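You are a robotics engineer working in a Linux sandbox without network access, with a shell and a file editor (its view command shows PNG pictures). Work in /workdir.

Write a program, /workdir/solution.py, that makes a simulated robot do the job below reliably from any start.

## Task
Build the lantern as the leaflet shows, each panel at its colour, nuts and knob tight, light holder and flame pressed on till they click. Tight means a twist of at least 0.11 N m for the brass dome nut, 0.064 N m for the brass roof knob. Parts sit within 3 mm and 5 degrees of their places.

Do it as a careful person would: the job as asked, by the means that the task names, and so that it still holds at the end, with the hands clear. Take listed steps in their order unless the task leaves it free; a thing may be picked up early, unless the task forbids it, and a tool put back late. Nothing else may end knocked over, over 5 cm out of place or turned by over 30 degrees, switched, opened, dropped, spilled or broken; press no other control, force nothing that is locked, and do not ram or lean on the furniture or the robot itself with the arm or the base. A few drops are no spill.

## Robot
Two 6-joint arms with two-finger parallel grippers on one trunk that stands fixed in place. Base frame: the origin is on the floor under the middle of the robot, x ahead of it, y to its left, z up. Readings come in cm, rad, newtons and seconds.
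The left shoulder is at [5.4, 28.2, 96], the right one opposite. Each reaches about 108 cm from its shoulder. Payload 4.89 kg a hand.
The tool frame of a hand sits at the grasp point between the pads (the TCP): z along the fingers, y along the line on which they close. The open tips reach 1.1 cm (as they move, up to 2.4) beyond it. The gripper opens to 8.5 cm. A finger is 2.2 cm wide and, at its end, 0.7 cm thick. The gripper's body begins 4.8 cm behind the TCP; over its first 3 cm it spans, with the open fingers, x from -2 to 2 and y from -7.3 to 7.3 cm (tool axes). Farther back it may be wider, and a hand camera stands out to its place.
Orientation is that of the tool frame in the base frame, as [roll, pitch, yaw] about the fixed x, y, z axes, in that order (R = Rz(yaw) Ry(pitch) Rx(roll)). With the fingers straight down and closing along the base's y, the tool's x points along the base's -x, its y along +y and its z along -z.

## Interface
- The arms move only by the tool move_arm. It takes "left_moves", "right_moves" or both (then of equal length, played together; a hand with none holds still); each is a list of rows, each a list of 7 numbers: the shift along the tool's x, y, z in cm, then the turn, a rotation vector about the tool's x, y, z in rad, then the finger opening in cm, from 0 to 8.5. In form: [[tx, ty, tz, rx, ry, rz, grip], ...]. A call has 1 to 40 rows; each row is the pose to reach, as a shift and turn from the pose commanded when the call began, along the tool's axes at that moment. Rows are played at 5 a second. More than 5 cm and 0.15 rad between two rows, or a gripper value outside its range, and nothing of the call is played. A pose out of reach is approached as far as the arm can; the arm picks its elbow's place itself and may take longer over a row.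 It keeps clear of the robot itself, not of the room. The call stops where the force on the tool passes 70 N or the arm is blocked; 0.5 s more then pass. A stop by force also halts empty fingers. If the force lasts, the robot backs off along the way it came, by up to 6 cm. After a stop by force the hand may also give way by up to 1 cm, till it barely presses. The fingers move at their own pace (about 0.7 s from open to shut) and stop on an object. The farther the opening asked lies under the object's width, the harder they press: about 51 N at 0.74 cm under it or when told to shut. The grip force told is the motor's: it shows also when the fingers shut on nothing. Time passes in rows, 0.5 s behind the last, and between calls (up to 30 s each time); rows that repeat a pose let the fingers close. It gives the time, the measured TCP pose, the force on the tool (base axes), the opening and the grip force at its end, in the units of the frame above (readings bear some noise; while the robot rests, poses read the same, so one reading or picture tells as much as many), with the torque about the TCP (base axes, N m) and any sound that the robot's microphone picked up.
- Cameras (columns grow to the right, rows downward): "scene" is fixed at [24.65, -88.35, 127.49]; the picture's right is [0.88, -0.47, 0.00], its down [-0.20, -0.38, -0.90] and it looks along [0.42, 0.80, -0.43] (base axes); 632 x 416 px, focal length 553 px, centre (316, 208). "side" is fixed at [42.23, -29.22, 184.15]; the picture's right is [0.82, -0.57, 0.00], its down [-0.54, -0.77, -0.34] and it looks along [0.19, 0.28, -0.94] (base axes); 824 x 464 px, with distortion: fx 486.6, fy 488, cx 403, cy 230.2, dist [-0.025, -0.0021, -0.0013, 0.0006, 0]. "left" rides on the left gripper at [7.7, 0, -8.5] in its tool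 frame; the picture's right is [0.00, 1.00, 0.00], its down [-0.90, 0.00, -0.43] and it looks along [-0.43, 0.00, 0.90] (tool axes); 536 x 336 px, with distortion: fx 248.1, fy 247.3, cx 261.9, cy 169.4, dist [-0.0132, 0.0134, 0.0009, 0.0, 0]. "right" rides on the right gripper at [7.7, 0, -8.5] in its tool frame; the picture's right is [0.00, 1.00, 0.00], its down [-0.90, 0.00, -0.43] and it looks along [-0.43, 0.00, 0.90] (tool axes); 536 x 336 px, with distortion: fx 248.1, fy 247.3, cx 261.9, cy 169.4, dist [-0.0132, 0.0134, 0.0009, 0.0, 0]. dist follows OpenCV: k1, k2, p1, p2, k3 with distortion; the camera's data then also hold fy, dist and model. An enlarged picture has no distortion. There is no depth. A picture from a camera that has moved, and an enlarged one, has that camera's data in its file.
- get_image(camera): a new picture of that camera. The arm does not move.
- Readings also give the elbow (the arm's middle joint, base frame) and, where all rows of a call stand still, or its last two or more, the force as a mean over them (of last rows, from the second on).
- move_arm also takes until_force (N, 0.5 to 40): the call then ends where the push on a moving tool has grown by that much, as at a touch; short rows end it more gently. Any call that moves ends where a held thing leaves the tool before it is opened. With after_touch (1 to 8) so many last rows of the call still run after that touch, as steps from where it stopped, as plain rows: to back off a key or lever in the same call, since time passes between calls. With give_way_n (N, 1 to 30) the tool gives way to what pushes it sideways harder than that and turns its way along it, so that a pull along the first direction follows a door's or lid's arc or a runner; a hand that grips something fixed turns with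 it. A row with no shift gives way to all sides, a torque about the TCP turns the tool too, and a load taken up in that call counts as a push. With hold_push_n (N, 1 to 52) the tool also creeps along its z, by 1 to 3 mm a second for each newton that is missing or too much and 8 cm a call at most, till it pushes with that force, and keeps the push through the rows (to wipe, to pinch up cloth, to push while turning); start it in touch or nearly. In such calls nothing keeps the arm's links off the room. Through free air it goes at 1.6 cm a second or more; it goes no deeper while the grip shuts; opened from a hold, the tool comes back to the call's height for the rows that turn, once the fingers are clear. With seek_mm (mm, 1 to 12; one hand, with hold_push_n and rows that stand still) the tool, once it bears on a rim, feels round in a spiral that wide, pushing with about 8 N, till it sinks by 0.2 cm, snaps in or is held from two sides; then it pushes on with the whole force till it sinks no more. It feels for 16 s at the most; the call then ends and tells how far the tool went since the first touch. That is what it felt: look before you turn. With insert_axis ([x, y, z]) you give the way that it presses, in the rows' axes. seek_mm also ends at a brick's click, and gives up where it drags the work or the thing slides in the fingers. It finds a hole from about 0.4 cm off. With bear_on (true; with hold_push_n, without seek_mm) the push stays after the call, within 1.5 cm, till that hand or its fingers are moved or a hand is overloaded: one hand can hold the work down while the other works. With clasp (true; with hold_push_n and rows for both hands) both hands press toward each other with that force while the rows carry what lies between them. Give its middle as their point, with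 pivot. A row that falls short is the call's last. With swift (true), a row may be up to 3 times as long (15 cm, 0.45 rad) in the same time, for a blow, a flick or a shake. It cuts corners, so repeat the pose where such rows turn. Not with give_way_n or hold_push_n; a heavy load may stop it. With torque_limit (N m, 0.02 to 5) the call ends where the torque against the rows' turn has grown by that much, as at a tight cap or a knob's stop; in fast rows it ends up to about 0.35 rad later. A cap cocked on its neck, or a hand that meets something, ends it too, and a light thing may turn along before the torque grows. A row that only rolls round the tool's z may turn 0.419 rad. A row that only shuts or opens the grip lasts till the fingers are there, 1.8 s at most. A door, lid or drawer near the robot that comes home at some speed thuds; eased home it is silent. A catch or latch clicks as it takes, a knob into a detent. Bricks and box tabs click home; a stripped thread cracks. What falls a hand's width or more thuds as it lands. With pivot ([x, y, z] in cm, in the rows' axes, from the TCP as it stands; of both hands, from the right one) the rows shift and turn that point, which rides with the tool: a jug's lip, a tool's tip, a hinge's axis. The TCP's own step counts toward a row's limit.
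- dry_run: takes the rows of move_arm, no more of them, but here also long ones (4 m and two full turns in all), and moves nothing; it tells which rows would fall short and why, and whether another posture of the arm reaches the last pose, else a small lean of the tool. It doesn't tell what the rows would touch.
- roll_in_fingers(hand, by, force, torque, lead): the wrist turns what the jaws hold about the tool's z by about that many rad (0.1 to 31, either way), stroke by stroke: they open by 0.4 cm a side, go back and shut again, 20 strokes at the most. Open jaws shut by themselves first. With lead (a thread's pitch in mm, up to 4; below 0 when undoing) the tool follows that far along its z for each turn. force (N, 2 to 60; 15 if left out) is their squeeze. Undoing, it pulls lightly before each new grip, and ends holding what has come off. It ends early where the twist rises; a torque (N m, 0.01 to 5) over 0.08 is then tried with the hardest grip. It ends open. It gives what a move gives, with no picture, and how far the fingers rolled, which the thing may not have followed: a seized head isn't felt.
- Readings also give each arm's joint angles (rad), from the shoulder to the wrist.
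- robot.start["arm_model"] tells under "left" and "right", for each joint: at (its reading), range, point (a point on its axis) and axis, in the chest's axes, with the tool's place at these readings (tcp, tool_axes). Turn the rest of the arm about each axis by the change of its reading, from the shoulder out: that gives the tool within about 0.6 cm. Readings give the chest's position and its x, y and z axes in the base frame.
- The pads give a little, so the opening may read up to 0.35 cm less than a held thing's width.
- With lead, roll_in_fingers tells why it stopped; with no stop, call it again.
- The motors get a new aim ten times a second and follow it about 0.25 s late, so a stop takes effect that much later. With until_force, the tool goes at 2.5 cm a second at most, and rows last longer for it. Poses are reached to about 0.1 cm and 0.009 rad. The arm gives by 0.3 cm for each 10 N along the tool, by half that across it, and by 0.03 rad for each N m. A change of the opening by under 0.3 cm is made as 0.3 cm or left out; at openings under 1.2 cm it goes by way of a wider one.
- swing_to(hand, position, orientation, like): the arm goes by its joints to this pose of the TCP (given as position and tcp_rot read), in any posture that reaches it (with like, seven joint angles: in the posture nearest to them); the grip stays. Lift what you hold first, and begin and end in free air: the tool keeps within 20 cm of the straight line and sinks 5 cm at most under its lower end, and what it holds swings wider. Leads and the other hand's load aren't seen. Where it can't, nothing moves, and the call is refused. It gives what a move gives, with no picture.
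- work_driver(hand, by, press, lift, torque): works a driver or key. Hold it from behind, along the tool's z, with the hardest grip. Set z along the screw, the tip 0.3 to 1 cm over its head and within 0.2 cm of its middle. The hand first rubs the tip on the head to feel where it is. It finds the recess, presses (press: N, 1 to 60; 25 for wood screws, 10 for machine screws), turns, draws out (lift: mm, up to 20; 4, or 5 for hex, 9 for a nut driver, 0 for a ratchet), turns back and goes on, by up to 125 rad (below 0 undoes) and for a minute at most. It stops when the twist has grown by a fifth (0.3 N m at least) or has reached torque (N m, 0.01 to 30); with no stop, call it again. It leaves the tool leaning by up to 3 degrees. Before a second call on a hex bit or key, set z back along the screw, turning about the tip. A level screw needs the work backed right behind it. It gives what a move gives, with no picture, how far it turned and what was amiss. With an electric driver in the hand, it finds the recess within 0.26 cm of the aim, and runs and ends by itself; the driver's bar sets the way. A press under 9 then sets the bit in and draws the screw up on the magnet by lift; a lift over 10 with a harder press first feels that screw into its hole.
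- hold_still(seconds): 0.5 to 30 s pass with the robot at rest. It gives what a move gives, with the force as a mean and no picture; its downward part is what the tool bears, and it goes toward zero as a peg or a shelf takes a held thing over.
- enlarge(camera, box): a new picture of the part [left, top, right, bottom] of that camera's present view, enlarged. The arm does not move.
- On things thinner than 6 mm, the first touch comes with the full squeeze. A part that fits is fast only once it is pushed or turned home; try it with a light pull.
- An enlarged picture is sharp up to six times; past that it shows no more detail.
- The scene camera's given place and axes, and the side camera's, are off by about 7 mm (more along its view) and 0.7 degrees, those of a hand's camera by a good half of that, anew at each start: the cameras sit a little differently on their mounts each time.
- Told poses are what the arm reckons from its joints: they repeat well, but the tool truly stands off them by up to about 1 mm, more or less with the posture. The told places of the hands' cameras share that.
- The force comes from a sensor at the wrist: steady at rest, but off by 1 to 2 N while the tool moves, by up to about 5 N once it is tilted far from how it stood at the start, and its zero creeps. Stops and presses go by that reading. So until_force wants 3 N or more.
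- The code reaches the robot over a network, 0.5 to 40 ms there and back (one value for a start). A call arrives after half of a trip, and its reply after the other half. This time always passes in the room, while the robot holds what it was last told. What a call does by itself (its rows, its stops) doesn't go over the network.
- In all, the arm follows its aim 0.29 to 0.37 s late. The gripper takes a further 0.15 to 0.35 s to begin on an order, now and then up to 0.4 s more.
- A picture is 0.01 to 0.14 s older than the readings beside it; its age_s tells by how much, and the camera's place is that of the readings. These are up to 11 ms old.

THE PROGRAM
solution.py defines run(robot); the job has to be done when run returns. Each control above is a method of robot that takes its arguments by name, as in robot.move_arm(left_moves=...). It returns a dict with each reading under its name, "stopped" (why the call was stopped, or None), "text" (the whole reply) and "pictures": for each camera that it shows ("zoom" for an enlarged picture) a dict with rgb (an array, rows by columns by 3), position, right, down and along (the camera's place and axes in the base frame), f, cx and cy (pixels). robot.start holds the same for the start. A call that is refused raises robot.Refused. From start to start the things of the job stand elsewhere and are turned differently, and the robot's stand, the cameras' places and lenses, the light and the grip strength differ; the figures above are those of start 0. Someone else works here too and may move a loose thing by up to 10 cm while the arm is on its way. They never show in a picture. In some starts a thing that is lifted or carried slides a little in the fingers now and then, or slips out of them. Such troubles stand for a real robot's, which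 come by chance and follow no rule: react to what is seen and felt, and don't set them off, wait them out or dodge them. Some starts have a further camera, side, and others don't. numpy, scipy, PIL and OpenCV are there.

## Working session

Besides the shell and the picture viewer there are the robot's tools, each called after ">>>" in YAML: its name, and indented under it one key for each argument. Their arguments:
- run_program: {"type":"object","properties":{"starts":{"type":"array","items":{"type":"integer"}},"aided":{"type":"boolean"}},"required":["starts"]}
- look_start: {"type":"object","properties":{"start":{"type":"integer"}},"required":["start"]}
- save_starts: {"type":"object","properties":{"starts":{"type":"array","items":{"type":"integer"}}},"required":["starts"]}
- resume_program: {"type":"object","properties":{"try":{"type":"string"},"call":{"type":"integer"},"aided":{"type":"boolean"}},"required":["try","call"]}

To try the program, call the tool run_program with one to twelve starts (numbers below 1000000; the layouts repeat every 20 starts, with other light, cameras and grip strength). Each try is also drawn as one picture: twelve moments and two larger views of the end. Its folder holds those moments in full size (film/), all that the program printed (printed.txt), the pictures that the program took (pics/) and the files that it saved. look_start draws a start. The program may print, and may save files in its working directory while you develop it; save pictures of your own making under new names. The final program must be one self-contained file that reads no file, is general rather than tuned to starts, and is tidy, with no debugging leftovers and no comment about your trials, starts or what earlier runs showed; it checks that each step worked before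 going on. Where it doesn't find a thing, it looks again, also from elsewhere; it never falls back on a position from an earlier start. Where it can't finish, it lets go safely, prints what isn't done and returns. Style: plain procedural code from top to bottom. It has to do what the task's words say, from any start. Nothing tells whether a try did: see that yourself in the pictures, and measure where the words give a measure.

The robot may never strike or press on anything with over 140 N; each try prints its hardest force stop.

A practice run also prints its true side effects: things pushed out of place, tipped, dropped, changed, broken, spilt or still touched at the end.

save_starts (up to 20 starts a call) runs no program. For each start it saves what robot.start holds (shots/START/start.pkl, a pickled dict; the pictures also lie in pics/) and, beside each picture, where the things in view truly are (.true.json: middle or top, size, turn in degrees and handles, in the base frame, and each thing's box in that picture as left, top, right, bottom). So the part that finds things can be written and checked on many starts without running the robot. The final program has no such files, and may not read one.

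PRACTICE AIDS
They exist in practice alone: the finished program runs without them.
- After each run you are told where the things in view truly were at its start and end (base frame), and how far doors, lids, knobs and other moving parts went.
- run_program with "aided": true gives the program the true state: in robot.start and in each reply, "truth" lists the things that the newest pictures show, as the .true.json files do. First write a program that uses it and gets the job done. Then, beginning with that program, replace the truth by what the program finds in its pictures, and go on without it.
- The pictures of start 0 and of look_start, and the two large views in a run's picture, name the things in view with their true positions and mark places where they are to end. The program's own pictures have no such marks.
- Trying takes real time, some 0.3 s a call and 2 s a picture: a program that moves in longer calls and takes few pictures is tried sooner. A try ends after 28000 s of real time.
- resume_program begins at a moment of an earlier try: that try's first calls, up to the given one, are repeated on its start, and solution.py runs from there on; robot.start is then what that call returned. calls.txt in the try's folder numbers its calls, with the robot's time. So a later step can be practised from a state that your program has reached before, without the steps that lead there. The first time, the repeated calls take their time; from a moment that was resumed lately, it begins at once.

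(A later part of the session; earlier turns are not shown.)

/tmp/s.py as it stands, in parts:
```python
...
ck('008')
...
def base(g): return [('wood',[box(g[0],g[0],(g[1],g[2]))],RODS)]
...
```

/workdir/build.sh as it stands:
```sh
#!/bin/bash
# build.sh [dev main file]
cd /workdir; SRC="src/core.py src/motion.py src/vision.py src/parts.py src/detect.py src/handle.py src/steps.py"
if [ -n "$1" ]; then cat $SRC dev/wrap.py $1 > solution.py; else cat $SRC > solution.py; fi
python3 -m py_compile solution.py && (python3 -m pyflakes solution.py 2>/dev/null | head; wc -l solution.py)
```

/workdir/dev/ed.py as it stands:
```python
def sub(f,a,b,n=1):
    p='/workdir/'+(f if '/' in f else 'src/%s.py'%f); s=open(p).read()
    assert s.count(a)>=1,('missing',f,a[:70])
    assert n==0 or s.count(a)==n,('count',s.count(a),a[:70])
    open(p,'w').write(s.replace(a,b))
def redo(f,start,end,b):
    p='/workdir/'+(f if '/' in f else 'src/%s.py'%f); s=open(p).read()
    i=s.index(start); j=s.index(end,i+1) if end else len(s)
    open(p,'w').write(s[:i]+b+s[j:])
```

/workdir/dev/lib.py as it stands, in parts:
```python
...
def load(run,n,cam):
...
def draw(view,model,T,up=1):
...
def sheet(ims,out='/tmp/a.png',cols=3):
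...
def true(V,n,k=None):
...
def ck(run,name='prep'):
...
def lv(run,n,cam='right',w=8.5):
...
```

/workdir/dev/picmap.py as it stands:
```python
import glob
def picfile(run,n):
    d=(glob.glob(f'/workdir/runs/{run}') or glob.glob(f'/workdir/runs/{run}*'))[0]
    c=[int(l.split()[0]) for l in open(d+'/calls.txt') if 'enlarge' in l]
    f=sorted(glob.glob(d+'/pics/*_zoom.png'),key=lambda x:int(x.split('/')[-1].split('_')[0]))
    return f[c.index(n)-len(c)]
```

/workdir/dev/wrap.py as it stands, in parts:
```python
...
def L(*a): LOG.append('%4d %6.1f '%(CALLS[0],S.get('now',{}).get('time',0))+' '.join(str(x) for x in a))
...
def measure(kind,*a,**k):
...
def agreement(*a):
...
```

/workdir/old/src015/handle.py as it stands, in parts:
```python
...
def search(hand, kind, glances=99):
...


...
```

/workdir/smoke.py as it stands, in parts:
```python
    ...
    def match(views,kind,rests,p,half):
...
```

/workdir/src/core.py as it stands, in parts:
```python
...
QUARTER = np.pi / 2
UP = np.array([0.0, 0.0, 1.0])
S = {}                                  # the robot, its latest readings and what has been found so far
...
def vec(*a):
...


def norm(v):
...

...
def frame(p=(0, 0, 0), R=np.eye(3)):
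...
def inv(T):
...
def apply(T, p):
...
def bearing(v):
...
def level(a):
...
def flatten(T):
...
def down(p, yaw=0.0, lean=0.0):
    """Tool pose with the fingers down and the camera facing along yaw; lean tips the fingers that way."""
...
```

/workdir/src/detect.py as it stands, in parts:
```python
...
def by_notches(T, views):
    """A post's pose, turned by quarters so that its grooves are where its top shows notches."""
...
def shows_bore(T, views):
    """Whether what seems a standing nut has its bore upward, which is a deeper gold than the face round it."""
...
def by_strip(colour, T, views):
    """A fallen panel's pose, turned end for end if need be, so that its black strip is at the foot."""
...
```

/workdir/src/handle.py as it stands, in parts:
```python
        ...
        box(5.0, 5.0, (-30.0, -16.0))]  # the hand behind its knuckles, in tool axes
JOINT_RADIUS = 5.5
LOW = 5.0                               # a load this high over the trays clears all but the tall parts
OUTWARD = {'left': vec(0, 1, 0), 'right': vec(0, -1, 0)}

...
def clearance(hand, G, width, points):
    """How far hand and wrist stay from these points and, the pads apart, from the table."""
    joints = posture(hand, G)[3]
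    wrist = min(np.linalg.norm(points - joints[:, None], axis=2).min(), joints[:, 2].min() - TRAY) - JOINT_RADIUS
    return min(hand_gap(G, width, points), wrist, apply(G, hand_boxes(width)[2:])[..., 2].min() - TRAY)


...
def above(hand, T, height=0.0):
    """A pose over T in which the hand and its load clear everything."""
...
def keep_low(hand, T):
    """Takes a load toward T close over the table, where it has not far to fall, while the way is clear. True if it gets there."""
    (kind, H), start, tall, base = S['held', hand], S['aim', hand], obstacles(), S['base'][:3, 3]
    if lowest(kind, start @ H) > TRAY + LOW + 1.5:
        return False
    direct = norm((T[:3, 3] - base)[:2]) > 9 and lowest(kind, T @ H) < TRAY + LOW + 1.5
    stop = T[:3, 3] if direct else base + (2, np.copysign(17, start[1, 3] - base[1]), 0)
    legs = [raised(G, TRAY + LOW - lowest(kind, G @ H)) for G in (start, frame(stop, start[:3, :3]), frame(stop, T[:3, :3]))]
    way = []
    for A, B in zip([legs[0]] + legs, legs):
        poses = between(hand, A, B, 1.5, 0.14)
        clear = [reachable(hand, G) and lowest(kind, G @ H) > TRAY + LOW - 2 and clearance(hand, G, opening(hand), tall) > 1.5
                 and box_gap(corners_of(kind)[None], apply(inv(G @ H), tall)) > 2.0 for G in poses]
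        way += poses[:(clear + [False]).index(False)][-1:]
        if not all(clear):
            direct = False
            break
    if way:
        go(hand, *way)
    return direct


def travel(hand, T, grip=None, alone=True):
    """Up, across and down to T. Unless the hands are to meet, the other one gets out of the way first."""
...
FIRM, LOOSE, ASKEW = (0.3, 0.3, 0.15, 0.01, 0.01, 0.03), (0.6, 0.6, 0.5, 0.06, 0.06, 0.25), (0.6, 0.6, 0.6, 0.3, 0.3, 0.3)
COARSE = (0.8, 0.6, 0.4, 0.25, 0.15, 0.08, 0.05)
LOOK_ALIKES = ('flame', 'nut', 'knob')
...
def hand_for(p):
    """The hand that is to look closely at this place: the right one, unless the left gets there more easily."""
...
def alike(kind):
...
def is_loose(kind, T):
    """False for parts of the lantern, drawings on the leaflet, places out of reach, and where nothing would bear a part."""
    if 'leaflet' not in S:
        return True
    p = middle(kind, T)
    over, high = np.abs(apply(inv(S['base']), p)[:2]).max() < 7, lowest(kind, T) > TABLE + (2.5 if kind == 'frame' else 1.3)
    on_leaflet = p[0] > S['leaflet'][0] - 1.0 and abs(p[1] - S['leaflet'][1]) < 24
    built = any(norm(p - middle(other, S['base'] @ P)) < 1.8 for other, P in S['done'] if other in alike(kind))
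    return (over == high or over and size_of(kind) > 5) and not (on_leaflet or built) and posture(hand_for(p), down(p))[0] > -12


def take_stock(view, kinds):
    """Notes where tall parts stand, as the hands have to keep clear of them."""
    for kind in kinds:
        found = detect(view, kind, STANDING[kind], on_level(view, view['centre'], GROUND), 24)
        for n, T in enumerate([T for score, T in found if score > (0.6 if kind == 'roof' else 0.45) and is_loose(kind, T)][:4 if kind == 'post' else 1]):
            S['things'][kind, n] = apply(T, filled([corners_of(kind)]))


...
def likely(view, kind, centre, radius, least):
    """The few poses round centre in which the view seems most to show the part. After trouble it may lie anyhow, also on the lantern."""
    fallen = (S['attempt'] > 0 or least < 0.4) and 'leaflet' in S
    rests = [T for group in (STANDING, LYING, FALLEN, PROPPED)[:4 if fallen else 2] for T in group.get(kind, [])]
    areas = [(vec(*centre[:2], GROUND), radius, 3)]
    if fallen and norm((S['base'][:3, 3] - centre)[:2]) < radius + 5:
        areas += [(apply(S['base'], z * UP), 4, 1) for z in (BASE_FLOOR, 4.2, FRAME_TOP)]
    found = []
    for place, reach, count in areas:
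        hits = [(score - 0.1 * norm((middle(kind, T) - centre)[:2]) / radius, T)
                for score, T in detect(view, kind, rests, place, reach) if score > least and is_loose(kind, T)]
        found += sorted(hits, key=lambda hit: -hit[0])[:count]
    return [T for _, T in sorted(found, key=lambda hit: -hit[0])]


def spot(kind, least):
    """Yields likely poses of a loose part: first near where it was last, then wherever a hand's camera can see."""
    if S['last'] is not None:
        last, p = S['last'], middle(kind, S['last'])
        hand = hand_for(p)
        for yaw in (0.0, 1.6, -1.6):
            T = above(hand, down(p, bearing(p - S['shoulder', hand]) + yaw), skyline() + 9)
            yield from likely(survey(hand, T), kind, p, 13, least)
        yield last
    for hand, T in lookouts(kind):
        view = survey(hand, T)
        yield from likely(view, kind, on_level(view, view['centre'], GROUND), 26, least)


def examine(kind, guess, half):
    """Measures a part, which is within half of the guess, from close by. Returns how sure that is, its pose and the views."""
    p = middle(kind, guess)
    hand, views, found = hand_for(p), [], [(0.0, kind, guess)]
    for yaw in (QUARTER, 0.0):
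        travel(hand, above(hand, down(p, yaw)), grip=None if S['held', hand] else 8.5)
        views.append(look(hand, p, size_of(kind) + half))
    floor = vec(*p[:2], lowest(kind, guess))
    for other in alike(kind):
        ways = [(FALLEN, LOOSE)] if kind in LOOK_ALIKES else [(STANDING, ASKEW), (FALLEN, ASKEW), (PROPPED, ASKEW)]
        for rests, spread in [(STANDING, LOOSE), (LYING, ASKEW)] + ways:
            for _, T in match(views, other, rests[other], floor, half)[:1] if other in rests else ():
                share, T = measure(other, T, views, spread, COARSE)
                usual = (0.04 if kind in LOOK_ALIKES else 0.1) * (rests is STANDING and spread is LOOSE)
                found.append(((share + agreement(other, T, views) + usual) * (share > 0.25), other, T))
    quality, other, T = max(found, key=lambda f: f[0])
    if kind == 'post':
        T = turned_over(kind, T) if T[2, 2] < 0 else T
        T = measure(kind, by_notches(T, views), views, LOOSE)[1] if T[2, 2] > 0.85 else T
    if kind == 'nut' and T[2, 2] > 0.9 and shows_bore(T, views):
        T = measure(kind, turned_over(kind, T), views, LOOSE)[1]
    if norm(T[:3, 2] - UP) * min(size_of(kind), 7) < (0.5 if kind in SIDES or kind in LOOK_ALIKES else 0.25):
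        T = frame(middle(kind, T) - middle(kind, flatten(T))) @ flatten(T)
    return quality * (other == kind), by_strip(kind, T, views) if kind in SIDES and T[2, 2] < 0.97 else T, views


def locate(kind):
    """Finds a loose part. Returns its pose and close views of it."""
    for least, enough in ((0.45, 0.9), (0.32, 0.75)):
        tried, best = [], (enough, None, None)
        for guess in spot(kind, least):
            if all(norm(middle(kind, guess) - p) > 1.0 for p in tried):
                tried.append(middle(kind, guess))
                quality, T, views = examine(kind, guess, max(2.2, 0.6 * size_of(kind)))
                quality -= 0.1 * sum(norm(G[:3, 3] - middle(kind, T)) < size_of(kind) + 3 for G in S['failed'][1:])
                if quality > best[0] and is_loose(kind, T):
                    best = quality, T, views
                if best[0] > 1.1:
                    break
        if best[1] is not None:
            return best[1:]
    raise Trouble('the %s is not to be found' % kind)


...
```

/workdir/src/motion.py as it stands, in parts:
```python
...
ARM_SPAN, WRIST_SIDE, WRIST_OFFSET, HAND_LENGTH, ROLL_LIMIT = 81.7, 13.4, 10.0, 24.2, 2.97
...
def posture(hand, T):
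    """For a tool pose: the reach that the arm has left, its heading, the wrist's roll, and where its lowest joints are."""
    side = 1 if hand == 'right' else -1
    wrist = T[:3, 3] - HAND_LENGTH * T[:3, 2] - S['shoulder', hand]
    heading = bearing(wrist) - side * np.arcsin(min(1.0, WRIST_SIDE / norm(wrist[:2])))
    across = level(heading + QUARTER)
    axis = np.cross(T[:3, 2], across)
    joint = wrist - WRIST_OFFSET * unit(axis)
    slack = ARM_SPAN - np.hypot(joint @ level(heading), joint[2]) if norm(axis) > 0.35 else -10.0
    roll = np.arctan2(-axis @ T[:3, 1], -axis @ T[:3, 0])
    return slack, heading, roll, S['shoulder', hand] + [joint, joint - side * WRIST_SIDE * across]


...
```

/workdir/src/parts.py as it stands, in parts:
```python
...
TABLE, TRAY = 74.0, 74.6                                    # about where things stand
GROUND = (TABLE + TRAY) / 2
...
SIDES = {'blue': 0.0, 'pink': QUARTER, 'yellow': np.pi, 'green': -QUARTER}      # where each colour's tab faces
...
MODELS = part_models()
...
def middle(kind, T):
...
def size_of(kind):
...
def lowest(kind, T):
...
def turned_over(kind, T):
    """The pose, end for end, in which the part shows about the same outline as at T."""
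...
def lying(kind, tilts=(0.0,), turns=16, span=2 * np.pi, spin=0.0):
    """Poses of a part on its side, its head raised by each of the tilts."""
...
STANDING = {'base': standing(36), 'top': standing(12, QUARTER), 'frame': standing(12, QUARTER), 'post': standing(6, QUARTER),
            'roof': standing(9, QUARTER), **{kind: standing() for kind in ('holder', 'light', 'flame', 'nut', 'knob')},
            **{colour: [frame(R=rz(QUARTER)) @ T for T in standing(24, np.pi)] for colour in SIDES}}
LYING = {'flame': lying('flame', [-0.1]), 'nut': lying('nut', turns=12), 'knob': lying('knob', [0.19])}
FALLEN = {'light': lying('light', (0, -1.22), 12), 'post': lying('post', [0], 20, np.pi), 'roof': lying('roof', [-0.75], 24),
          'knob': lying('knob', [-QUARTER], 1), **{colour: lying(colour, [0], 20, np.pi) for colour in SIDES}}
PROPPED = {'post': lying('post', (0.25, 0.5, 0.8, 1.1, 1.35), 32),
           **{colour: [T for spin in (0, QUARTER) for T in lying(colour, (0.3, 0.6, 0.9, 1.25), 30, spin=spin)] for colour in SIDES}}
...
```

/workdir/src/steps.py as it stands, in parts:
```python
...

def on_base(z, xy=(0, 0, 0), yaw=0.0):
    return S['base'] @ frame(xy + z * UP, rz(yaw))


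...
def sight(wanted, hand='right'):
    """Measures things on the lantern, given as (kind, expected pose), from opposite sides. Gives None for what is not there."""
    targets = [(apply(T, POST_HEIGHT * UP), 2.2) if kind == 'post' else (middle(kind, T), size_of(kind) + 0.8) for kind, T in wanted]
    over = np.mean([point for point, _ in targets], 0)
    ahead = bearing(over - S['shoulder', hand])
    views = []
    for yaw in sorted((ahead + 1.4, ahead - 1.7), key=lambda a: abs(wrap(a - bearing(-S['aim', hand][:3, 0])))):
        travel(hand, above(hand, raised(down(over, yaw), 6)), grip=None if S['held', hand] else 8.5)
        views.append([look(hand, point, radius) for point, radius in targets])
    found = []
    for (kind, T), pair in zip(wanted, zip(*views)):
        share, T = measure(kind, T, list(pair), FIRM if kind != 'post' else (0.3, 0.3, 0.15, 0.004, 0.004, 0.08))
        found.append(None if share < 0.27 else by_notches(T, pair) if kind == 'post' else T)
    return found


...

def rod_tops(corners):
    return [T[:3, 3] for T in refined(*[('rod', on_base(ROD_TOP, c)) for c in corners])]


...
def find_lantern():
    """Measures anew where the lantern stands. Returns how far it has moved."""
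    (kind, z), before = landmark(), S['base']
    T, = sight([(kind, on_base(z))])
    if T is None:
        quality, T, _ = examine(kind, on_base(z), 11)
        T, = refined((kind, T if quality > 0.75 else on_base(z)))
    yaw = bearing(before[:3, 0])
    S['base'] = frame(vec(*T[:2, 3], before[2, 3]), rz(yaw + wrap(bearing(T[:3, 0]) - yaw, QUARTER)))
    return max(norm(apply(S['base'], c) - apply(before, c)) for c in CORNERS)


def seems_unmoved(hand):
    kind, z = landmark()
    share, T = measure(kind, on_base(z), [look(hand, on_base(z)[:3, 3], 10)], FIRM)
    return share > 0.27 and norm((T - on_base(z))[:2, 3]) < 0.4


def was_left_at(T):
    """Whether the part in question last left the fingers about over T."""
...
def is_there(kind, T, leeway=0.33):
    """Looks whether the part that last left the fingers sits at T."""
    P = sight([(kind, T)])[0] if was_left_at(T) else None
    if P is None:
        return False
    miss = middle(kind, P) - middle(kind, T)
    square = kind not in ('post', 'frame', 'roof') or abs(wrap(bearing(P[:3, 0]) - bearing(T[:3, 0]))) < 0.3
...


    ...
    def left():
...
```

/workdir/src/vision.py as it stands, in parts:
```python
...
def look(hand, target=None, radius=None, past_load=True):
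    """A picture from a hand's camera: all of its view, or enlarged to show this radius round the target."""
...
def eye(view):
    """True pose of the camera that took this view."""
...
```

```bash
cd /workdir && cat dev/wrap.py && cat lastex.py
```

```text
# ==== dev instrumentation
import pickle, traceback, time, re, base64, zlib
import sys
LAST=[]; LOG=[]; CALLS=[0]; KEEP=[]
np.set_printoptions(suppress=True,linewidth=220,precision=2)
def L(*a): LOG.append('%4d %6.1f '%(CALLS[0],S.get('now',{}).get('time',0))+' '.join(str(x) for x in a))
class TimeUp(BaseException): pass
CAP=[4200,1e9]
class StepUp(BaseException): pass
class Spy:
    def __init__(s,r): s.r=r; s.start=r.start; s.Refused=r.Refused; s.truth={}
    def __getattr__(s,n):
        f=getattr(s.r,n)
        def g(**k):
            if S['now']['time']>CAP[0]: raise TimeUp()
            if S['now']['time']>CAP[1]: CAP[1]=1e9; raise StepUp('step time')
            CALLS[0]+=1; rep=f(**k)
            if 'truth' in rep: s.last=rep['truth']
            if n not in('enlarge',):
                opt={a:b for a,b in k.items() if not a.endswith('_moves')}
                h='left' if 'left_moves' in k or k.get('hand')=='left' else 'right'
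                if 'time' in rep: S['now']=rep
                extra=[l for l in rep['text'].split('\n') if not re.match(r'(left|right)(_| joints allow)|time|chest|camera|picture',l) and l.strip()]
                if opt or extra or rep.get('stopped'):
                    L('  ',n[:4],h[0],opt,np.array(rep.get(h+'_position',0)),'F',np.array(rep.get(h+'_force',0)).round(1),'w',rep.get(h+'_gripper_width'),'|',re.sub(r' \(\w+ hand\): the force on the tool changed.*?tool got',' TOUCH',' '.join(extra))[:400])
            return rep
        return g
def _overlay(view,model,T):
    im=np.ascontiguousarray(view['rgb'].clip(0,255).astype('u1'))
    hands=[apply(inv(T),c) for c in view.get('fingers',[])]
    for name,pieces,covers in model:
        P,N=outline(view,pieces,covers+hands,T,7)
        for u in to_pixels(view,apply(T,P)): cv2.circle(im,(int(round(u[0]*16)),int(round(u[1]*16))),12,(0,255,255),-1,cv2.LINE_AA,4)
    return im
_fit=fit; NF=[0]
def fit(model,place,spread,views,*a,**k):
    x,share=_fit(model,place,spread,views,*a,**k); NF[0]+=1
    kind=next((n for n,m in MODELS.items() if m[0][1] is model[0][1]),'x')
    LAST[:]=['#%d %s n%d sh %.2f'%(NF[0],kind,len(views),share)]
    if sys._getframe(1).f_code.co_name=='refit': return x,share
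    if sys._getframe(1).f_code.co_name not in('measure',): L('  fit',LAST[0],np.round(x,2).tolist())
    cv2.imwrite('f%03d_%s.jpg'%(NF[0],kind),np.hstack([_overlay(v,model,place(x,v))[:330] for v in views[-3:]])[:,:,::-1])
    return x,share
def _pose(T): return '%s yaw %.1f tilt %.1f'%(T[:3,3],np.degrees(bearing(T[:3,0])),np.degrees(np.arccos(np.clip(T[2,2],-1,1))))
def _near(kind,T):
    l=[t for t in getattr(S['robot'],'last',[]) if isinstance(t,dict) and {'light':'tea light'}.get(kind,kind) in t['name']] if 'last' in S['robot'].__dict__ else []
    if not l: return ''
    m=middle(kind,T); t=min(l,key=lambda t:norm(vec(*t['centre'])-m))
    return 'TRUE %s z%s y%s t%s'%(t['centre'][:2],t['foot_top_z'][0],t['yaw'],t.get('tilt',''))
_measure=measure
def measure(kind,*a,**k):
    share,T=_measure(kind,*a,**k); L('  meas',LAST[0],_pose(T),_near(kind,T)); return share,T
_agree=agreement
def agreement(*a):
    r=_agree(*a); LOG[-1]+=' ag %.2f'%r; return r
_detect=detect
def detect(view,kind,*a,**k):
    r=_detect(view,kind,*a,**k)
    if r and sys._getframe(2).f_code.co_name!='survey': L('  detect',kind,'z%.1f'%a[1][2],' '.join('%.2f(%.0f,%.0f)%s'%(s,*middle(kind,T)[:2],'t%d'%np.degrees(np.arccos(np.clip(T[2,2],-1,1))) if T[2,2]<.99 else '') for s,T in r[:5]))
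    return r
def _traced(n):
    f=globals()[n]
    def g(*a,**k):
        L(n,*[x for x in a if isinstance(x,(str,int))])
        try: r=f(*a,**k)
        except Trouble as e: L('!!',n,e); raise
        if isinstance(r,np.ndarray) and r.shape==(4,4): L('  ->',n,_pose(r))
        elif isinstance(r,(bool,np.bool_,float)): L('  ->',n,round(float(r),2))
        return r
    globals()[n]=g
for _n in list(globals()):
    if _n.startswith('put_') or _n in('calibrate','take','set_down','square_posts','press','free_place','find_lantern','hand_over','draw_near','hover','enter','seat','screw_on','locate','is_there','seems_unmoved','back_off','get_bearings','straddle','bring','nudge'): _traced(_n)
_check=check_hold
def check_hold(hand,*a):
    kind,H=S['held',hand]; n=NF[0]; keep={}
    global look
    l0=look
    def l1(*a,**k): keep['v']=l0(*a,**k); return keep['v']
    look=l1
    try: return _check(hand,*a)
    except Trouble as e: L('!! check_hold',e); raise
    finally:
        look=l0
        if S['held',hand] and 'v' in keep:
            N=S['held',hand][1]; v=keep['v']; T=inv(eye(v))@v['tool']@N
            sh=_fit(MODELS[kind],lambda x,view:T,[1e-4],[v],(.05,))[1]
            L('  hold #%d'%NF[0],hand[0],kind,'fits',NF[0]-n,'sh %.2f'%sh,'d',apply(N@inv(H),(0,0,1.2))-(0,0,1.2),'rot',rotvec((N@inv(H))[:3,:3]))
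            cv2.imwrite('f%03d_hold.jpg'%NF[0],_overlay(v,MODELS[kind],T)[:,:,::-1])
_choose=choose_grip
def choose_grip(kind,*a):
    r=_choose(kind,*a)
    if r is None: L('  grip none'); return r
    G=r[2]; L('  grip',r[0],G[:3,3],'z',G[:3,2],'x',G[:3,0],'w',r[3],r[4]); return r
_meeting=meeting
def meeting(*a):
    r=_meeting(*a); G=r[0]@r[1]; L('  meeting',G[:3,3],'takes',G[:3,2],'gives',(r[0]@inv(S['held',a[0]][1]))[:3,2],'tips',apply(r[1],(0,0,2.36)),'views',len(r[2])); return r
_examine=examine
def examine(kind,*a):
    r=_examine(kind,*a); L('  examined',kind,'q %.2f'%r[0],_pose(r[1])); return r
_play=play; RES=[]
def play(hand,poses,**o):
    a=S['aim',hand]; r=_play(hand,poses,**o); n=tcp(hand)
    RES.append('%4d %s n%-2d move %s err mm %s rot mrad %s F %s w %.2f %.0fN %s'%(CALLS[0],hand[0],len(poses),poses[-1][:3,3]-a[:3,3],10*(n[:3,3]-poses[-1][:3,3]),(1000*rotvec(n[:3,:3]@poses[-1][:3,:3].T)).round(),force(hand).round(1),opening(hand),S['now'][hand+'_gripper_force'],o or ''))
    return r
import random
INJECT={'p':{},'due':{},'rnd':random.Random(0),'n':{}}
_close=close_on
def close_on(hand,kind,*a):
    _close(hand,kind,*a); r=INJECT['rnd']; k='panel' if kind in SIDES else kind
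    INJECT['due'][hand]=None
    if r.random()<INJECT['p'].get(k,0) and S['attempt']==0:
        INJECT['due'][hand]=r.uniform(.8,3.) if r.random()<.3 else r.uniform(3,75); L('  will drop',kind,'after %.0f'%INJECT['due'][hand])
_move=Spy.__getattr__
def _getattr(s,n):
    g=_move(s,n)
    if n!='move_arm': return g
    def m(**k):
        h='left' if 'left_moves' in k else 'right'; rows=k[h+'_moves']; due=INJECT['due'].get(h)
        if due is None or not S['held',h] or rows[-1][6]>opening(h)+.2: return g(**k)
        way=np.cumsum(np.linalg.norm(np.diff(np.r_[np.zeros((1,3)),np.array(rows)[:,:3]],axis=0),axis=1))
        if way[-1]<due or S['width',h]>8 or sys._getframe(2).f_code.co_name=='x':
            INJECT['due'][h]=max(.1,due-way[-1]); return g(**k)
        i=int(np.argmax(way>=due)); INJECT['due'][h]=None
        rep=g(**{**k,h+'_moves':rows[:i+1]})
        if rep['stopped']: return rep
        g(**{h+'_moves':[[0.]*6+[float(min(8.5,opening(h)+1.0))]]*5}); rep=dict(g(**{h+'_moves':[[0.]*6+[rows[-1][6]]]*3}))
        L('  !! INJECTED drop of',S['held',h][0],'at',np.array(rep[h+'_position'])); rep['stopped']='(%s hand): the held thing left the tool'%h; return rep
    return m
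Spy.__getattr__=_getattr
def checkpoint(name):
    L('CHECKPOINT',name)
    pickle.dump({k:v for k,v in S.items() if k not in('robot','now')}|{'calls':CALLS[0]},open('ck_%s.pkl'%name,'wb'))
def restore(robot,blob):
    S.clear(); S.update(pickle.loads(zlib.decompress(base64.b64decode(blob)))); CALLS[0]=S.pop('calls'); S['robot']=robot; S['now']=robot.start
def run(robot):
    t0=time.time()
    try: main(Spy(robot))
    except TimeUp: L('!! TIME UP'); print('TIME UP')
    except Exception as e:
        L(traceback.format_exc()); print('FAILED',traceback.format_exc()[-200:])
    print('calls',CALLS[0],'cpu %.0f'%time.process_time(),'real %.0f'%(time.time()-t0))
    open('res.txt','w').write('\n'.join(RES)+'\n')
    open('log.txt','w').write('\n'.join(LOG)+'\n')
"""lastex.py RUN_startK:call ... : the pictures of the last examine before that call -> /tmp/a.png"""
import sys,re,cv2,numpy as np,os
exec(open('/workdir/dev/picmap.py').read())
T=[]
for a in sys.argv[1:]:
    run,c=a.split(':'); c=int(c)
    ex=[int(l.split()[0]) for l in open(f'/workdir/runs/{run}/log.txt') if ' examined ' in l and int(l.split()[0])<=c][-1]
    cs=[int(l.split()[0]) for l in open(f'/workdir/runs/{run}/calls.txt') if 'enlarge' in l and int(l.split()[0])<=ex][-int(os.environ.get('N',1)):]
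    for n in cs:
        t=cv2.resize(cv2.imread(picfile(run,n)),(430,270)); cv2.putText(t,f'{run[4:]} {n}',(3,16),0,.55,(0,255,255),2); T.append(t)
C=min(3,len(T)); T+=[T[0]*0]*(-len(T)%C)
cv2.imwrite('/tmp/a.png',np.vstack([np.hstack(T[i:i+C]) for i in range(0,len(T),C)]))
```

```bash
cd /workdir && mkdir -p old/v21 && cp src/*.py old/v21/
cat > /tmp/e1.py <<'E'
exec(open('/workdir/dev/ed.py').read())
sub('motion',"""    slack = ARM_SPAN - np.hypot(joint @ level(heading), joint[2]) if norm(axis) > 0.35 else -10.0
""","""    inward, back = side * T[:3, 2] @ across, max(0.0, -T[:3, 2] @ level(heading))
    sound = inward < 0.85 and np.hypot(min(0.0, inward) / 0.6, back / 0.75) < 1      # beyond this the wrist may flip over
    slack = ARM_SPAN - np.hypot(joint @ level(heading), joint[2]) if sound else -10.0
""")
sub('handle','''    """How far hand and wrist stay from these points and, the pads apart, from the table."""
    joints = posture(hand, G)[3]
    wrist = min(np.linalg.norm(points - joints[:, None], axis=2).min(), joints[:, 2].min() - TRAY) - JOINT_RADIUS
''','''    """How far hand and wrist stay from these points, from what stands beside the table and, the pads apart, from its top."""
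    joints = posture(hand, G)[3]
    beside = np.maximum(TABLE_SIDE - np.abs(joints[:, 1] - S['leaflet'][1]), joints[:, 2] - TABLE - 14).min()
    wrist = min(np.linalg.norm(points - joints[:, None], axis=2).min(), joints[:, 2].min() - TRAY, beside) - JOINT_RADIUS
''')
sub('handle',"JOINT_RADIUS = 5.5\n","JOINT_RADIUS = 5.5\nTABLE_SIDE = 60.0                       # the table's half-width\n")
redo('handle',"    p = middle(kind, T)\n    over, high =","\n\ndef take_stock",'''    p, high = middle(kind, T), lowest(kind, T) - TABLE
    if np.abs(apply(inv(S['base']), p)[:2]).max() < 7:
        borne = high > 1.3 or size_of(kind) > 5
    else:
        borne = -0.8 < high < 3.4 and abs(p[1] - S['leaflet'][1]) < TABLE_SIDE - 2
    on_leaflet = p[0] > S['leaflet'][0] + (4.0 if kind in SIDES else -1.0) and abs(p[1] - S['leaflet'][1]) < 24
    built = any(norm(p - middle(other, S['base'] @ P)) < 1.8 for other, P in S['done'] if other in alike(kind))
    return borne and not (on_leaflet or built) and posture(hand_for(p), down(p))[0] > -12
''')
sub('handle',"base + (2, np.copysign(17, start[1, 3] - base[1]), 0)","base + (-3, np.copysign(16.5, start[1, 3] - base[1]), 0)")
sub('handle',"""        hand = hand_for(p)
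        for yaw in (0.0, 1.6, -1.6):""","""        hand = hand_for(p)
        if lowest(kind, last) < TRAY + 2.5:
            yield last
        for yaw in (0.0, 1.6, -1.6):""")
# examine split
redo('handle',"def examine(kind, guess, half):","def locate(kind):",'''def identify(kind, guess, half, views):
    """The rest of the part, within half of the guess, that suits these views best. Returns how sure that is, and the pose."""
    floor, found = vec(*middle(kind, guess)[:2], lowest(kind, guess)), [(0.0, kind, guess)]
    for other in alike(kind):
        ways = [(FALLEN, LOOSE)] if kind in LOOK_ALIKES else [(rests, ASKEW) for rests in (STANDING, FALLEN, ON_EDGE, PROPPED)]
        for rests, spread in [(STANDING, LOOSE), (LYING, ASKEW)] + ways:
            for _, T in match(views, other, rests[other], floor, half)[:1 + (rests is PROPPED)] if other in rests else ():
                share, T = measure(other, T, views, spread, COARSE)
                usual = (0.04 if kind in LOOK_ALIKES else 0.1) * (rests is STANDING and spread is LOOSE)
                found.append(((share + agreement(other, T, views) + usual) * (share > 0.25), other, T))
    quality, other, T = max(found, key=lambda f: f[0])
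    if kind == 'post':
        T = turned_over(kind, T) if T[2, 2] < 0 else T
        T = measure(kind, by_notches(T, views), views, LOOSE)[1] if T[2, 2] > 0.85 else T
    if kind == 'nut' and T[2, 2] > 0.9 and shows_bore(T, views):
        T = measure(kind, turned_over(kind, T), views, LOOSE)[1]
    if norm(T[:3, 2] - UP) * min(size_of(kind), 7) < (0.5 if kind in SIDES or kind in LOOK_ALIKES else 0.25):
        T = frame(middle(kind, T) - middle(kind, flatten(T))) @ flatten(T)
    return quality * (other == kind), by_strip(kind, T, views) if kind in SIDES and (S['attempt'] or T[2, 2] < 0.97) else T


def examine(kind, guess, half):
    """Measures a part, which is within half of the guess, from close by. Returns how sure that is, its pose and the views."""
    p = middle(kind, guess)
    hand, views = hand_for(p), []
    for yaw in (QUARTER, 0.0):
        travel(hand, above(hand, down(p, yaw)), grip=None if S['held', hand] else 8.5)
        views.append(look(hand, p, size_of(kind) + half))
    return *identify(kind, guess, half, views), views


''')
sub('handle',"for group in (STANDING, LYING, FALLEN, PROPPED)[:4 if fallen else 2]","for group in (STANDING, LYING, FALLEN, ON_EDGE, PROPPED)[:5 if fallen else 2]")
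sub('parts',"PROPPED = {'post'","ON_EDGE = {colour: lying(colour, [QUARTER], 24, np.pi, QUARTER) for colour in SIDES}\nPROPPED = {'post'")
# sight
sub('steps','''from opposite sides. Gives None for what is not there."""''','''from opposite sides. Gives (share, pose, views) for each."""''')
redo('steps',"    found = []\n    for (kind, T), pair in zip(wanted, zip(*views)):","def rod_tops",'''    return [(*measure(kind, T, pair, FIRM if kind != 'post' else (0.3, 0.3, 0.15, 0.004, 0.004, 0.08)), pair)
            for (kind, T), pair in zip(wanted, zip(*views))]


def refined(*wanted, hand='right'):
    """The poses of things on the lantern: as they are seen, or else as they are expected."""
    return [P if share > SHOWS else T for (_, T), (share, P, _) in zip(wanted, sight(wanted, hand))]


''')
redo('steps',"    T, = sight([(kind, on_base(z))])","    yaw = bearing(before",'''    (share, T, views), = sight([(kind, on_base(z))])
    if share < 0.6:
        searched, = sight([(kind, examine(kind, on_base(z), 11)[1])])
        tries = (share + 0.1, T), measure(kind, on_base(z), views, LOOSE, COARSE), searched, (SHOWS + 0.1, on_base(z))
        T = max(tries, key=lambda t: t[0])[1]
''')
sub('steps',"return share > 0.27 and norm","return share > SHOWS and norm")
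redo('steps',"    P = sight([(kind, T)])[0] if was_left_at(T)","    miss = middle(kind, P)",'''    share, P, views = sight([(kind, T)])[0] if was_left_at(T) else (0.0, T, None)
    if share < (0.42 if kind == 'light' else SHOWS):
        return False
    S['last'] = P = by_notches(P, views) if kind == 'post' else P
''')
sub('steps',"def on_base(z,","SHOWS = 0.27                            # so much of a thing's outline has to show for it to count as seen\n\n\ndef on_base(z,")
E
python3 /tmp/e1.py && ./build.sh && grep -n "sight(" src/*.py
```

```text
1859 solution.py
src/steps.py:26:def sight(wanted, hand='right'):
src/steps.py:41:    return [P if share > SHOWS else T for (_, T), (share, P, _) in zip(wanted, sight(wanted, hand))]
src/steps.py:56:    (share, T, views), = sight([(kind, on_base(z))])
src/steps.py:58:        searched, = sight([(kind, examine(kind, on_base(z), 11)[1])])
src/steps.py:79:    share, P, views = sight([(kind, T)])[0] if was_left_at(T) else (0.0, T, None)
```

```bash
cd /workdir && ls runs | grep 021 && grep -h "examined \(blue\|yellow\|pink\|green\)" runs/021*/log.txt | wc -l && python3 - <<'E'
import json,glob
f=sorted(glob.glob('/workdir/shots/0/pics/*left.true.json'))[0]
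t=json.load(open(f)); t=t if isinstance(t,list) else t.get('things',t)
print([x for x in t if 'blue' in x['name']])
E
grep -h "examined blue" -B3 runs/021_start45/log.txt | tail -12 | cut -c1-200; cat dev/picmap.py; ls runs/021_start45 | grep -v "^f[0-9]"
```

```text
021_start35
021_start36
021_start37
021_start38
021_start39
021_start40
021_start42
021_start43
021_start44
021_start45
021_start46
021_start47
132
[{'name': 'blue wave panel', 'centre': [82.5, 31.1, 80.5], 'size': [8.6, 0.3, 11.9], 'yaw': -84.0, 'tilt': 1, 'foot_top_z': [74.6, 86.5], 'box': [259, 282, 319, 318]}]
 664 1334.3   meas #269 blue n2 sh 0.24 [  53.44 -104.79   74.4 ] yaw -178.4 tilt 7.6 TRUE [91.2, -12.6] z74.0 y8.0 t90 ag 0.27
 664 1334.3   meas #270 blue n2 sh 0.38 [  55.89 -111.3    77.66] yaw 179.6 tilt 89.5 TRUE [91.2, -12.6] z74.0 y8.0 t90 ag 0.48
 664 1334.3   examined blue q 0.86 [  55.89 -111.3    77.66] yaw 179.6 tilt 89.5
 669 1344.4   meas #271 blue n2 sh 0.62 [  54.05 -106.72   76.  ] yaw 179.5 tilt 0.7 TRUE [91.2, -12.6] z74.0 y8.0 t90 ag 0.26
 669 1344.4   meas #272 blue n2 sh 0.62 [  54.05 -106.72   76.  ] yaw 179.5 tilt 0.7 TRUE [91.2, -12.6] z74.0 y8.0 t90 ag 0.26
 669 1344.4   meas #273 blue n2 sh 0.45 [  55.59 -112.19   77.04] yaw 177.3 tilt 85.0 TRUE [91.2, -12.6] z74.0 y8.0 t90 ag 0.38
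 669 1344.4   examined blue q 0.98 [  53.98 -106.69   76.  ] yaw 179.5 tilt 0.0
--
 676 1372.9   meas #274 blue n2 sh 0.59 [  54.7  -102.93   72.36] yaw 179.7 tilt 1.7 TRUE [91.2, -12.6] z74.0 y8.0 t90 ag 0.64
 676 1372.9   meas #275 blue n2 sh 0.59 [  54.7  -102.9    72.34] yaw 179.7 tilt 1.7 TRUE [91.2, -12.6] z74.0 y8.0 t90 ag 0.63
 676 1372.9   meas #276 blue n2 sh 0.36 [  55.27 -107.67   78.67] yaw -179.4 tilt 92.3 TRUE [91.2, -12.6] z74.0 y8.0 t90 ag 0.55
 676 1372.9   examined blue q 1.33 [  54.52 -102.94   72.36] yaw 179.7 tilt 0.0
import glob
def picfile(run,n):
    d=(glob.glob(f'/workdir/runs/{run}') or glob.glob(f'/workdir/runs/{run}*'))[0]
    c=[int(l.split()[0]) for l in open(d+'/calls.txt') if 'enlarge' in l]
    f=sorted(glob.glob(d+'/pics/*_zoom.png'),key=lambda x:int(x.split('/')[-1].split('_')[0]))
    return f[c.index(n)-len(c)]
calls.txt
ck_blue.pkl
ck_flame.pkl
ck_green.pkl
ck_holder.pkl
ck_light.pkl
ck_near.pkl
ck_pink.pkl
ck_post0.pkl
ck_post1.pkl
ck_post2.pkl
ck_post3.pkl
ck_prep.pkl
ck_yellow.pkl
film
film.png
log.txt
pics
printed.txt
res.txt
solution.py
```

```bash
cd /workdir && cat > dev/pset.py <<'E'
import os; os.environ['PARTS']='core motion vision parts detect handle steps'
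exec(open('/workdir/dev/lib.py').read())
import re
def cases():
    out=[]
    for d in sorted(glob.glob('/workdir/runs/021_*')):
        run=d.split('/')[-1]; L=open(d+'/log.txt').read().split('\n'); C={int(l.split()[0]):l for l in open(d+'/calls.txt') if 'enlarge' in l}
        prev=None
        for i,l in enumerate(L):
            m=re.search(r'examined (blue|yellow|pink|green) q ([\d.]+) \[(.*?)\] yaw (\S+) tilt (\S+)',l)
            if not m: continue
            t=re.search(r'TRUE \[(.*?)\] z(\S+) y(\S+) t(\S+)',L[i-1])
            if not t: continue
            n=int(l.split()[0]); cs=[c for c in C if c<=n][-2:]; cam='left' if 'left' in C[cs[0]] else 'right'
            tr=(*map(float,t[1].split(',')),float(t[2]),float(t[3]),float(t[4])); p=np.array(m[3].split(),float)
            if norm(p[:2]-tr[:2])>9 or (tr[4]<4 and abs(tr[2]-74.6)<.1): continue
            if prev==(m[1],tr): continue
            prev=(m[1],tr); out.append((run,cs,cam,m[1],tr,float(m[2]),float(m[5])))
    return out
def getviews(c):
    S.clear(); ck(c[0],'post3'); S['attempt']=1
    return [lv(c[0],n,c[2]) for n in c[1]]
if __name__=='__main__':
    R=[]
    for c in cases():
        V=getviews(c); tr=c[4]
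        g=frame((tr[0]+1,tr[1]-1,GROUND)); q,T=identify(c[3],g,4.4,V)
        print(len(R),c[0][9:],c[1][1],c[3],'true',tr,'| old q%.2f t%.0f'%c[5:],'| new q%.2f'%q,middle(c[3],T).round(1),'low %.1f'%lowest(c[3],T),'zrow',T[2,:3].round(2),flush=True); R.append((c,T))
    pickle.dump(R,open('/tmp/pset.pkl','wb'))
E
time python3 dev/pset.py
```

```text
0 35 666 blue true (71.8, 5.2, 74.0, -90.0, 90.0) | old q1.83 t90 | new q1.83 [71.9  5.2 74.2] low 74.0 zrow [-1.   -0.01  0.01]
1 35 708 blue true (72.2, 5.0, 74.0, -88.0, 90.0) | old q1.74 t90 | new q1.74 [72.3  5.  74.3] low 74.1 zrow [-1.    0.    0.01]
2 35 750 blue true (69.4, 4.7, 74.0, -87.0, 90.0) | old q1.75 t90 | new q1.75 [69.5  4.7 74.2] low 74.0 zrow [-1.   -0.    0.01]
3 35 792 blue true (69.5, 5.2, 74.0, -89.0, 90.0) | old q1.78 t90 | new q1.78 [69.6  5.2 74.3] low 74.1 zrow [-1.    0.    0.01]
4 35 836 blue true (71.2, 5.7, 74.0, -85.0, 90.0) | old q1.79 t90 | new q1.79 [71.3  5.7 74.2] low 74.1 zrow [-1.  0.  0.]
5 35 1074 pink true (61.5, 1.0, 74.0, 92.0, 90.0) | old q1.85 t90 | new q1.85 [61.6  1.  74.2] low 74.0 zrow [-1. -0. -0.]
6 35 1207 green true (66.1, 25.2, 74.6, -180.0, 90.0) | old q1.94 t90 | new q1.94 [66.2 25.2 76.1] low 74.7 zrow [-0.96 -0.28  0.01]
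7 35 1255 green true (69.5, 25.2, 74.6, -178.0, 90.0) | old q1.82 t91 | new q1.54 [69.4 25.3 76.5] low 75.1 zrow [-0.96 -0.26 -0.01]
8 35 1302 green true (67.3, 25.2, 74.6, -180.0, 90.0) | old q1.78 t91 | new q1.54 [67.2 25.4 76.4] low 75.1 zrow [-0.97 -0.26 -0.01]
9 35 1347 green true (70.0, 25.3, 74.6, -179.0, 90.0) | old q1.90 t90 | new q1.56 [69.9 25.4 76.5] low 75.2 zrow [-0.96 -0.26 -0.01]
10 35 1391 green true (67.8, 25.4, 74.6, 179.0, 90.0) | old q1.81 t90 | new q1.50 [67.7 25.5 76.4] low 75.1 zrow [-0.96 -0.26 -0.  ]
11 35 1434 green true (70.5, 25.3, 74.6, 180.0, 90.0) | old q1.73 t91 | new q1.53 [70.4 25.4 76.3] low 75.0 zrow [-0.97 -0.25 -0.01]
12 37 545 blue true (71.2, -4.0, 74.0, -71.0, 93.0) | old q1.84 t92 | new q1.84 [71.2 -3.9 75.3] low 74.3 zrow [-0.99 -0.15 -0.04]
13 37 581 blue true (71.9, -5.9, 74.0, -71.0, 92.0) | old q1.84 t92 | new q1.84 [71.9 -5.9 75.1] low 74.2 zrow [-0.99 -0.13 -0.03]
14 37 620 blue true (72.7, -7.8, 74.0, -71.0, 92.0) | old q1.84 t91 | new q1.84 [72.7 -7.8 75. ] low 74.3 zrow [-0.99 -0.12 -0.02]
15 37 652 blue true (71.0, -8.3, 74.0, -76.0, 91.0) | old q1.84 t90 | new q1.84 [71.  -8.3 75. ] low 74.3 zrow [-0.99 -0.12 -0.  ]
16 37 688 blue true (71.5, -10.3, 74.0, -77.0, 91.0) | old q1.84 t90 | new q1.84 [ 71.5 -10.3  74.9] low 74.2 zrow [-0.99 -0.12 -0.  ]
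17 37 721 blue true (71.5, -8.8, 74.0, -83.0, 90.0) | old q1.84 t89 | new q1.84 [71.5 -8.8 75.1] low 74.1 zrow [-0.99 -0.16  0.01]
18 37 761 blue true (71.8, -10.7, 74.0, -82.0, 90.0) | old q1.81 t90 | new q1.81 [ 71.8 -10.6  74.9] low 74.1 zrow [-0.99 -0.14  0.01]
19 37 860 yellow true (77.9, 0.5, 74.6, -83.0, 90.0) | old q1.93 t90 | new q1.93 [77.8  0.5 76.2] low 74.8 zrow [-0.96  0.27  0.01]
20 37 984 pink true (74.7, 12.0, 74.6, -100.0, 73.0) | old q1.90 t72 | new q1.90 [74.7 12.  77. ] low 74.7 zrow [-0.95 -0.09  0.3 ]
21 38 911 blue true (73.2, 4.2, 74.6, -87.0, 90.0) | old q1.86 t90 | new q1.86 [73.2  4.1 76.2] low 74.8 zrow [-0.96  0.29 -0.  ]
22 38 963 blue true (73.1, 6.1, 74.6, -86.0, 90.0) | old q1.85 t90 | new q1.85 [73.1  6.  75.9] low 74.8 zrow [-0.97  0.23 -0.01]
23 38 1008 blue true (72.4, 7.5, 74.6, -83.0, 90.0) | old q1.85 t90 | new q1.85 [72.4  7.4 76. ] low 74.8 zrow [-0.97  0.23 -0.  ]
24 38 1053 blue true (74.1, 7.8, 74.6, -79.0, 90.0) | old q1.85 t90 | new q1.86 [74.1  7.8 76. ] low 74.8 zrow [-0.97  0.23  0.  ]
25 38 1183 yellow true (69.8, 11.3, 74.6, -91.0, 103.0) | old q1.74 t76 | new q1.74 [68.9 11.2 76.1] low 74.4 zrow [-0.97  0.04  0.24]
26 38 1227 yellow true (68.9, 10.7, 74.6, -85.0, 101.0) | old q1.72 t101 | new q1.72 [68.8 10.7 76.1] low 74.7 zrow [-0.98 -0.01 -0.2 ]
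27 38 1676 green true (80.1, -8.0, 74.0, -178.0, 78.0) | old q1.88 t77 | new q1.88 [80.1 -8.  75.5] low 74.1 zrow [-0.98  0.01  0.22]
28 42 753 blue true (78.4, 7.8, 74.6, 84.0, 93.0) | old q1.61 t5 | new q1.81 [78.3  7.9 79.3] low 74.7 zrow [-0.01 -1.   -0.05]
29 43 532 blue true (75.4, 10.5, 74.6, -102.0, 29.0) | old q1.30 t15 | new q1.71 [75.4 10.5 79.8] low 74.5 zrow [-0.49 -0.    0.87]
30 44 659 blue true (71.6, -22.6, 76.1, -93.0, 40.0) | old q0.77 t20 | new q1.58 [ 71.6 -22.5  81. ] low 76.3 zrow [-0.65  0.03  0.76]
31 44 791 yellow true (72.0, 7.8, 74.6, 91.0, 93.0) | old q1.40 t0 | new q1.79 [72.   7.8 79.4] low 74.8 zrow [ 0.   -1.   -0.05]
32 44 1344 green true (68.3, 18.3, 74.6, -89.0, 90.0) | old q1.88 t91 | new q1.88 [68.3 18.3 76.2] low 74.7 zrow [-0.96  0.29 -0.02]
33 44 1391 green true (68.3, 19.0, 74.6, -90.0, 90.0) | old q1.92 t91 | new q1.92 [68.4 19.1 76.2] low 74.6 zrow [-0.95  0.3  -0.02]
34 45 521 blue true (91.2, -12.6, 74.0, 8.0, 90.0) | old q1.87 t89 | new q1.87 [ 91.2 -12.7  74.3] low 74.0 zrow [-1.    0.01  0.01]
35 45 816 pink true (87.6, -12.0, 74.3, -68.0, 90.0) | old q1.87 t91 | new q1.87 [ 87.7 -12.   74.5] low 74.2 zrow [-1.    0.01 -0.01]
36 45 861 pink true (88.6, -12.5, 74.3, -59.0, 90.0) | old q1.83 t91 | new q1.83 [ 88.6 -12.5  74.5] low 74.2 zrow [-1.    0.01 -0.01]
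37 45 905 pink true (89.1, -15.1, 74.3, -67.0, 90.0) | old q1.87 t91 | new q1.87 [ 89.2 -15.2  74.6] low 74.2 zrow [-1.    0.02 -0.02]
38 45 964 pink true (89.5, -17.2, 74.3, -68.0, 90.0) | old q1.85 t91 | new q1.85 [ 89.5 -17.3  74.5] low 74.2 zrow [-1.    0.01 -0.02]
39 45 1078 green true (79.1, -7.0, 74.0, -167.0, 96.0) | old q1.88 t83 | new q1.88 [79.4 -8.  74.8] low 73.8 zrow [-0.99 -0.04  0.12]
40 47 782 blue true (70.4, -4.2, 74.0, -53.0, 90.0) | old q1.85 t90 | new q1.85 [70.4 -4.3 74.3] low 74.1 zrow [-1.    0.01  0.01]
41 47 839 blue true (71.8, -6.0, 74.0, -52.0, 90.0) | old q1.85 t89 | new q1.85 [71.8 -6.  74.3] low 74.0 zrow [-1.    0.01  0.01]
42 47 889 blue true (72.9, -7.6, 74.0, -55.0, 90.0) | old q1.85 t89 | new q1.85 [72.9 -7.6 74.3] low 74.1 zrow [-1.    0.01  0.01]
43 47 933 blue true (73.0, -5.7, 74.0, -55.0, 90.0) | old q1.85 t89 | new q1.85 [73.  -5.7 74.3] low 74.1 zrow [-1.    0.    0.01]
44 47 987 blue true (74.1, -7.3, 74.0, -58.0, 90.0) | old q1.85 t90 | new q1.85 [74.1 -7.4 74.3] low 74.1 zrow [-1.    0.    0.01]
45 47 1102 yellow true (78.2, -5.5, 74.3, -65.0, 90.0) | old q1.88 t90 | new q1.88 [78.2 -5.6 74.6] low 74.4 zrow [-1.   -0.01 -0.  ]
46 47 1152 yellow true (78.7, -7.3, 74.3, -74.0, 90.0) | old q1.88 t90 | new q1.88 [78.6 -7.3 74.5] low 74.4 zrow [-1.  0. -0.]
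47 47 1197 yellow true (76.9, -8.0, 74.3, -75.0, 90.0) | old q1.71 t90 | new q1.71 [76.8 -8.  74.5] low 74.3 zrow [-1.   -0.   -0.01]
48 47 1242 yellow true (78.6, -6.8, 74.3, -71.0, 90.0) | old q1.91 t89 | new q1.91 [78.6 -6.9 74.6] low 74.4 zrow [-1.    0.01  0.01]
49 47 1287 yellow true (80.4, -7.0, 74.3, -76.0, 90.0) | old q1.85 t90 | new q1.85 [80.3 -7.  74.6] low 74.3 zrow [-1.    0.02  0.01]
real	2m12.303s
user	2m9.290s
sys	0m0.408s
```

```bash
cd /workdir && cat > /tmp/t.py <<'E'
__name__='x'
exec(open('/workdir/dev/pset.py').read())
R=pickle.load(open('/tmp/pset.pkl','rb')); ims=[]
for k in (25,39,7):
    c,T=R[k]; V=getviews(c)
    for v in V: ims.append(draw(v,MODELS[c[3]],inv(eye(v))@T))
    if k==7:
        for i in range(2):
            sh,T=measure(c[3],T,V,ASKEW,COARSE); print(sh,middle(c[3],T),T[2,:3])
sheet(ims,cols=2)
E
python3 /tmp/t.py
```

```text
0.6602877378463745 [69.424 25.295 76.475] [-0.964 -0.265 -0.006]
0.6581153869628906 [69.424 25.295 76.475] [-0.964 -0.265 -0.006]
```

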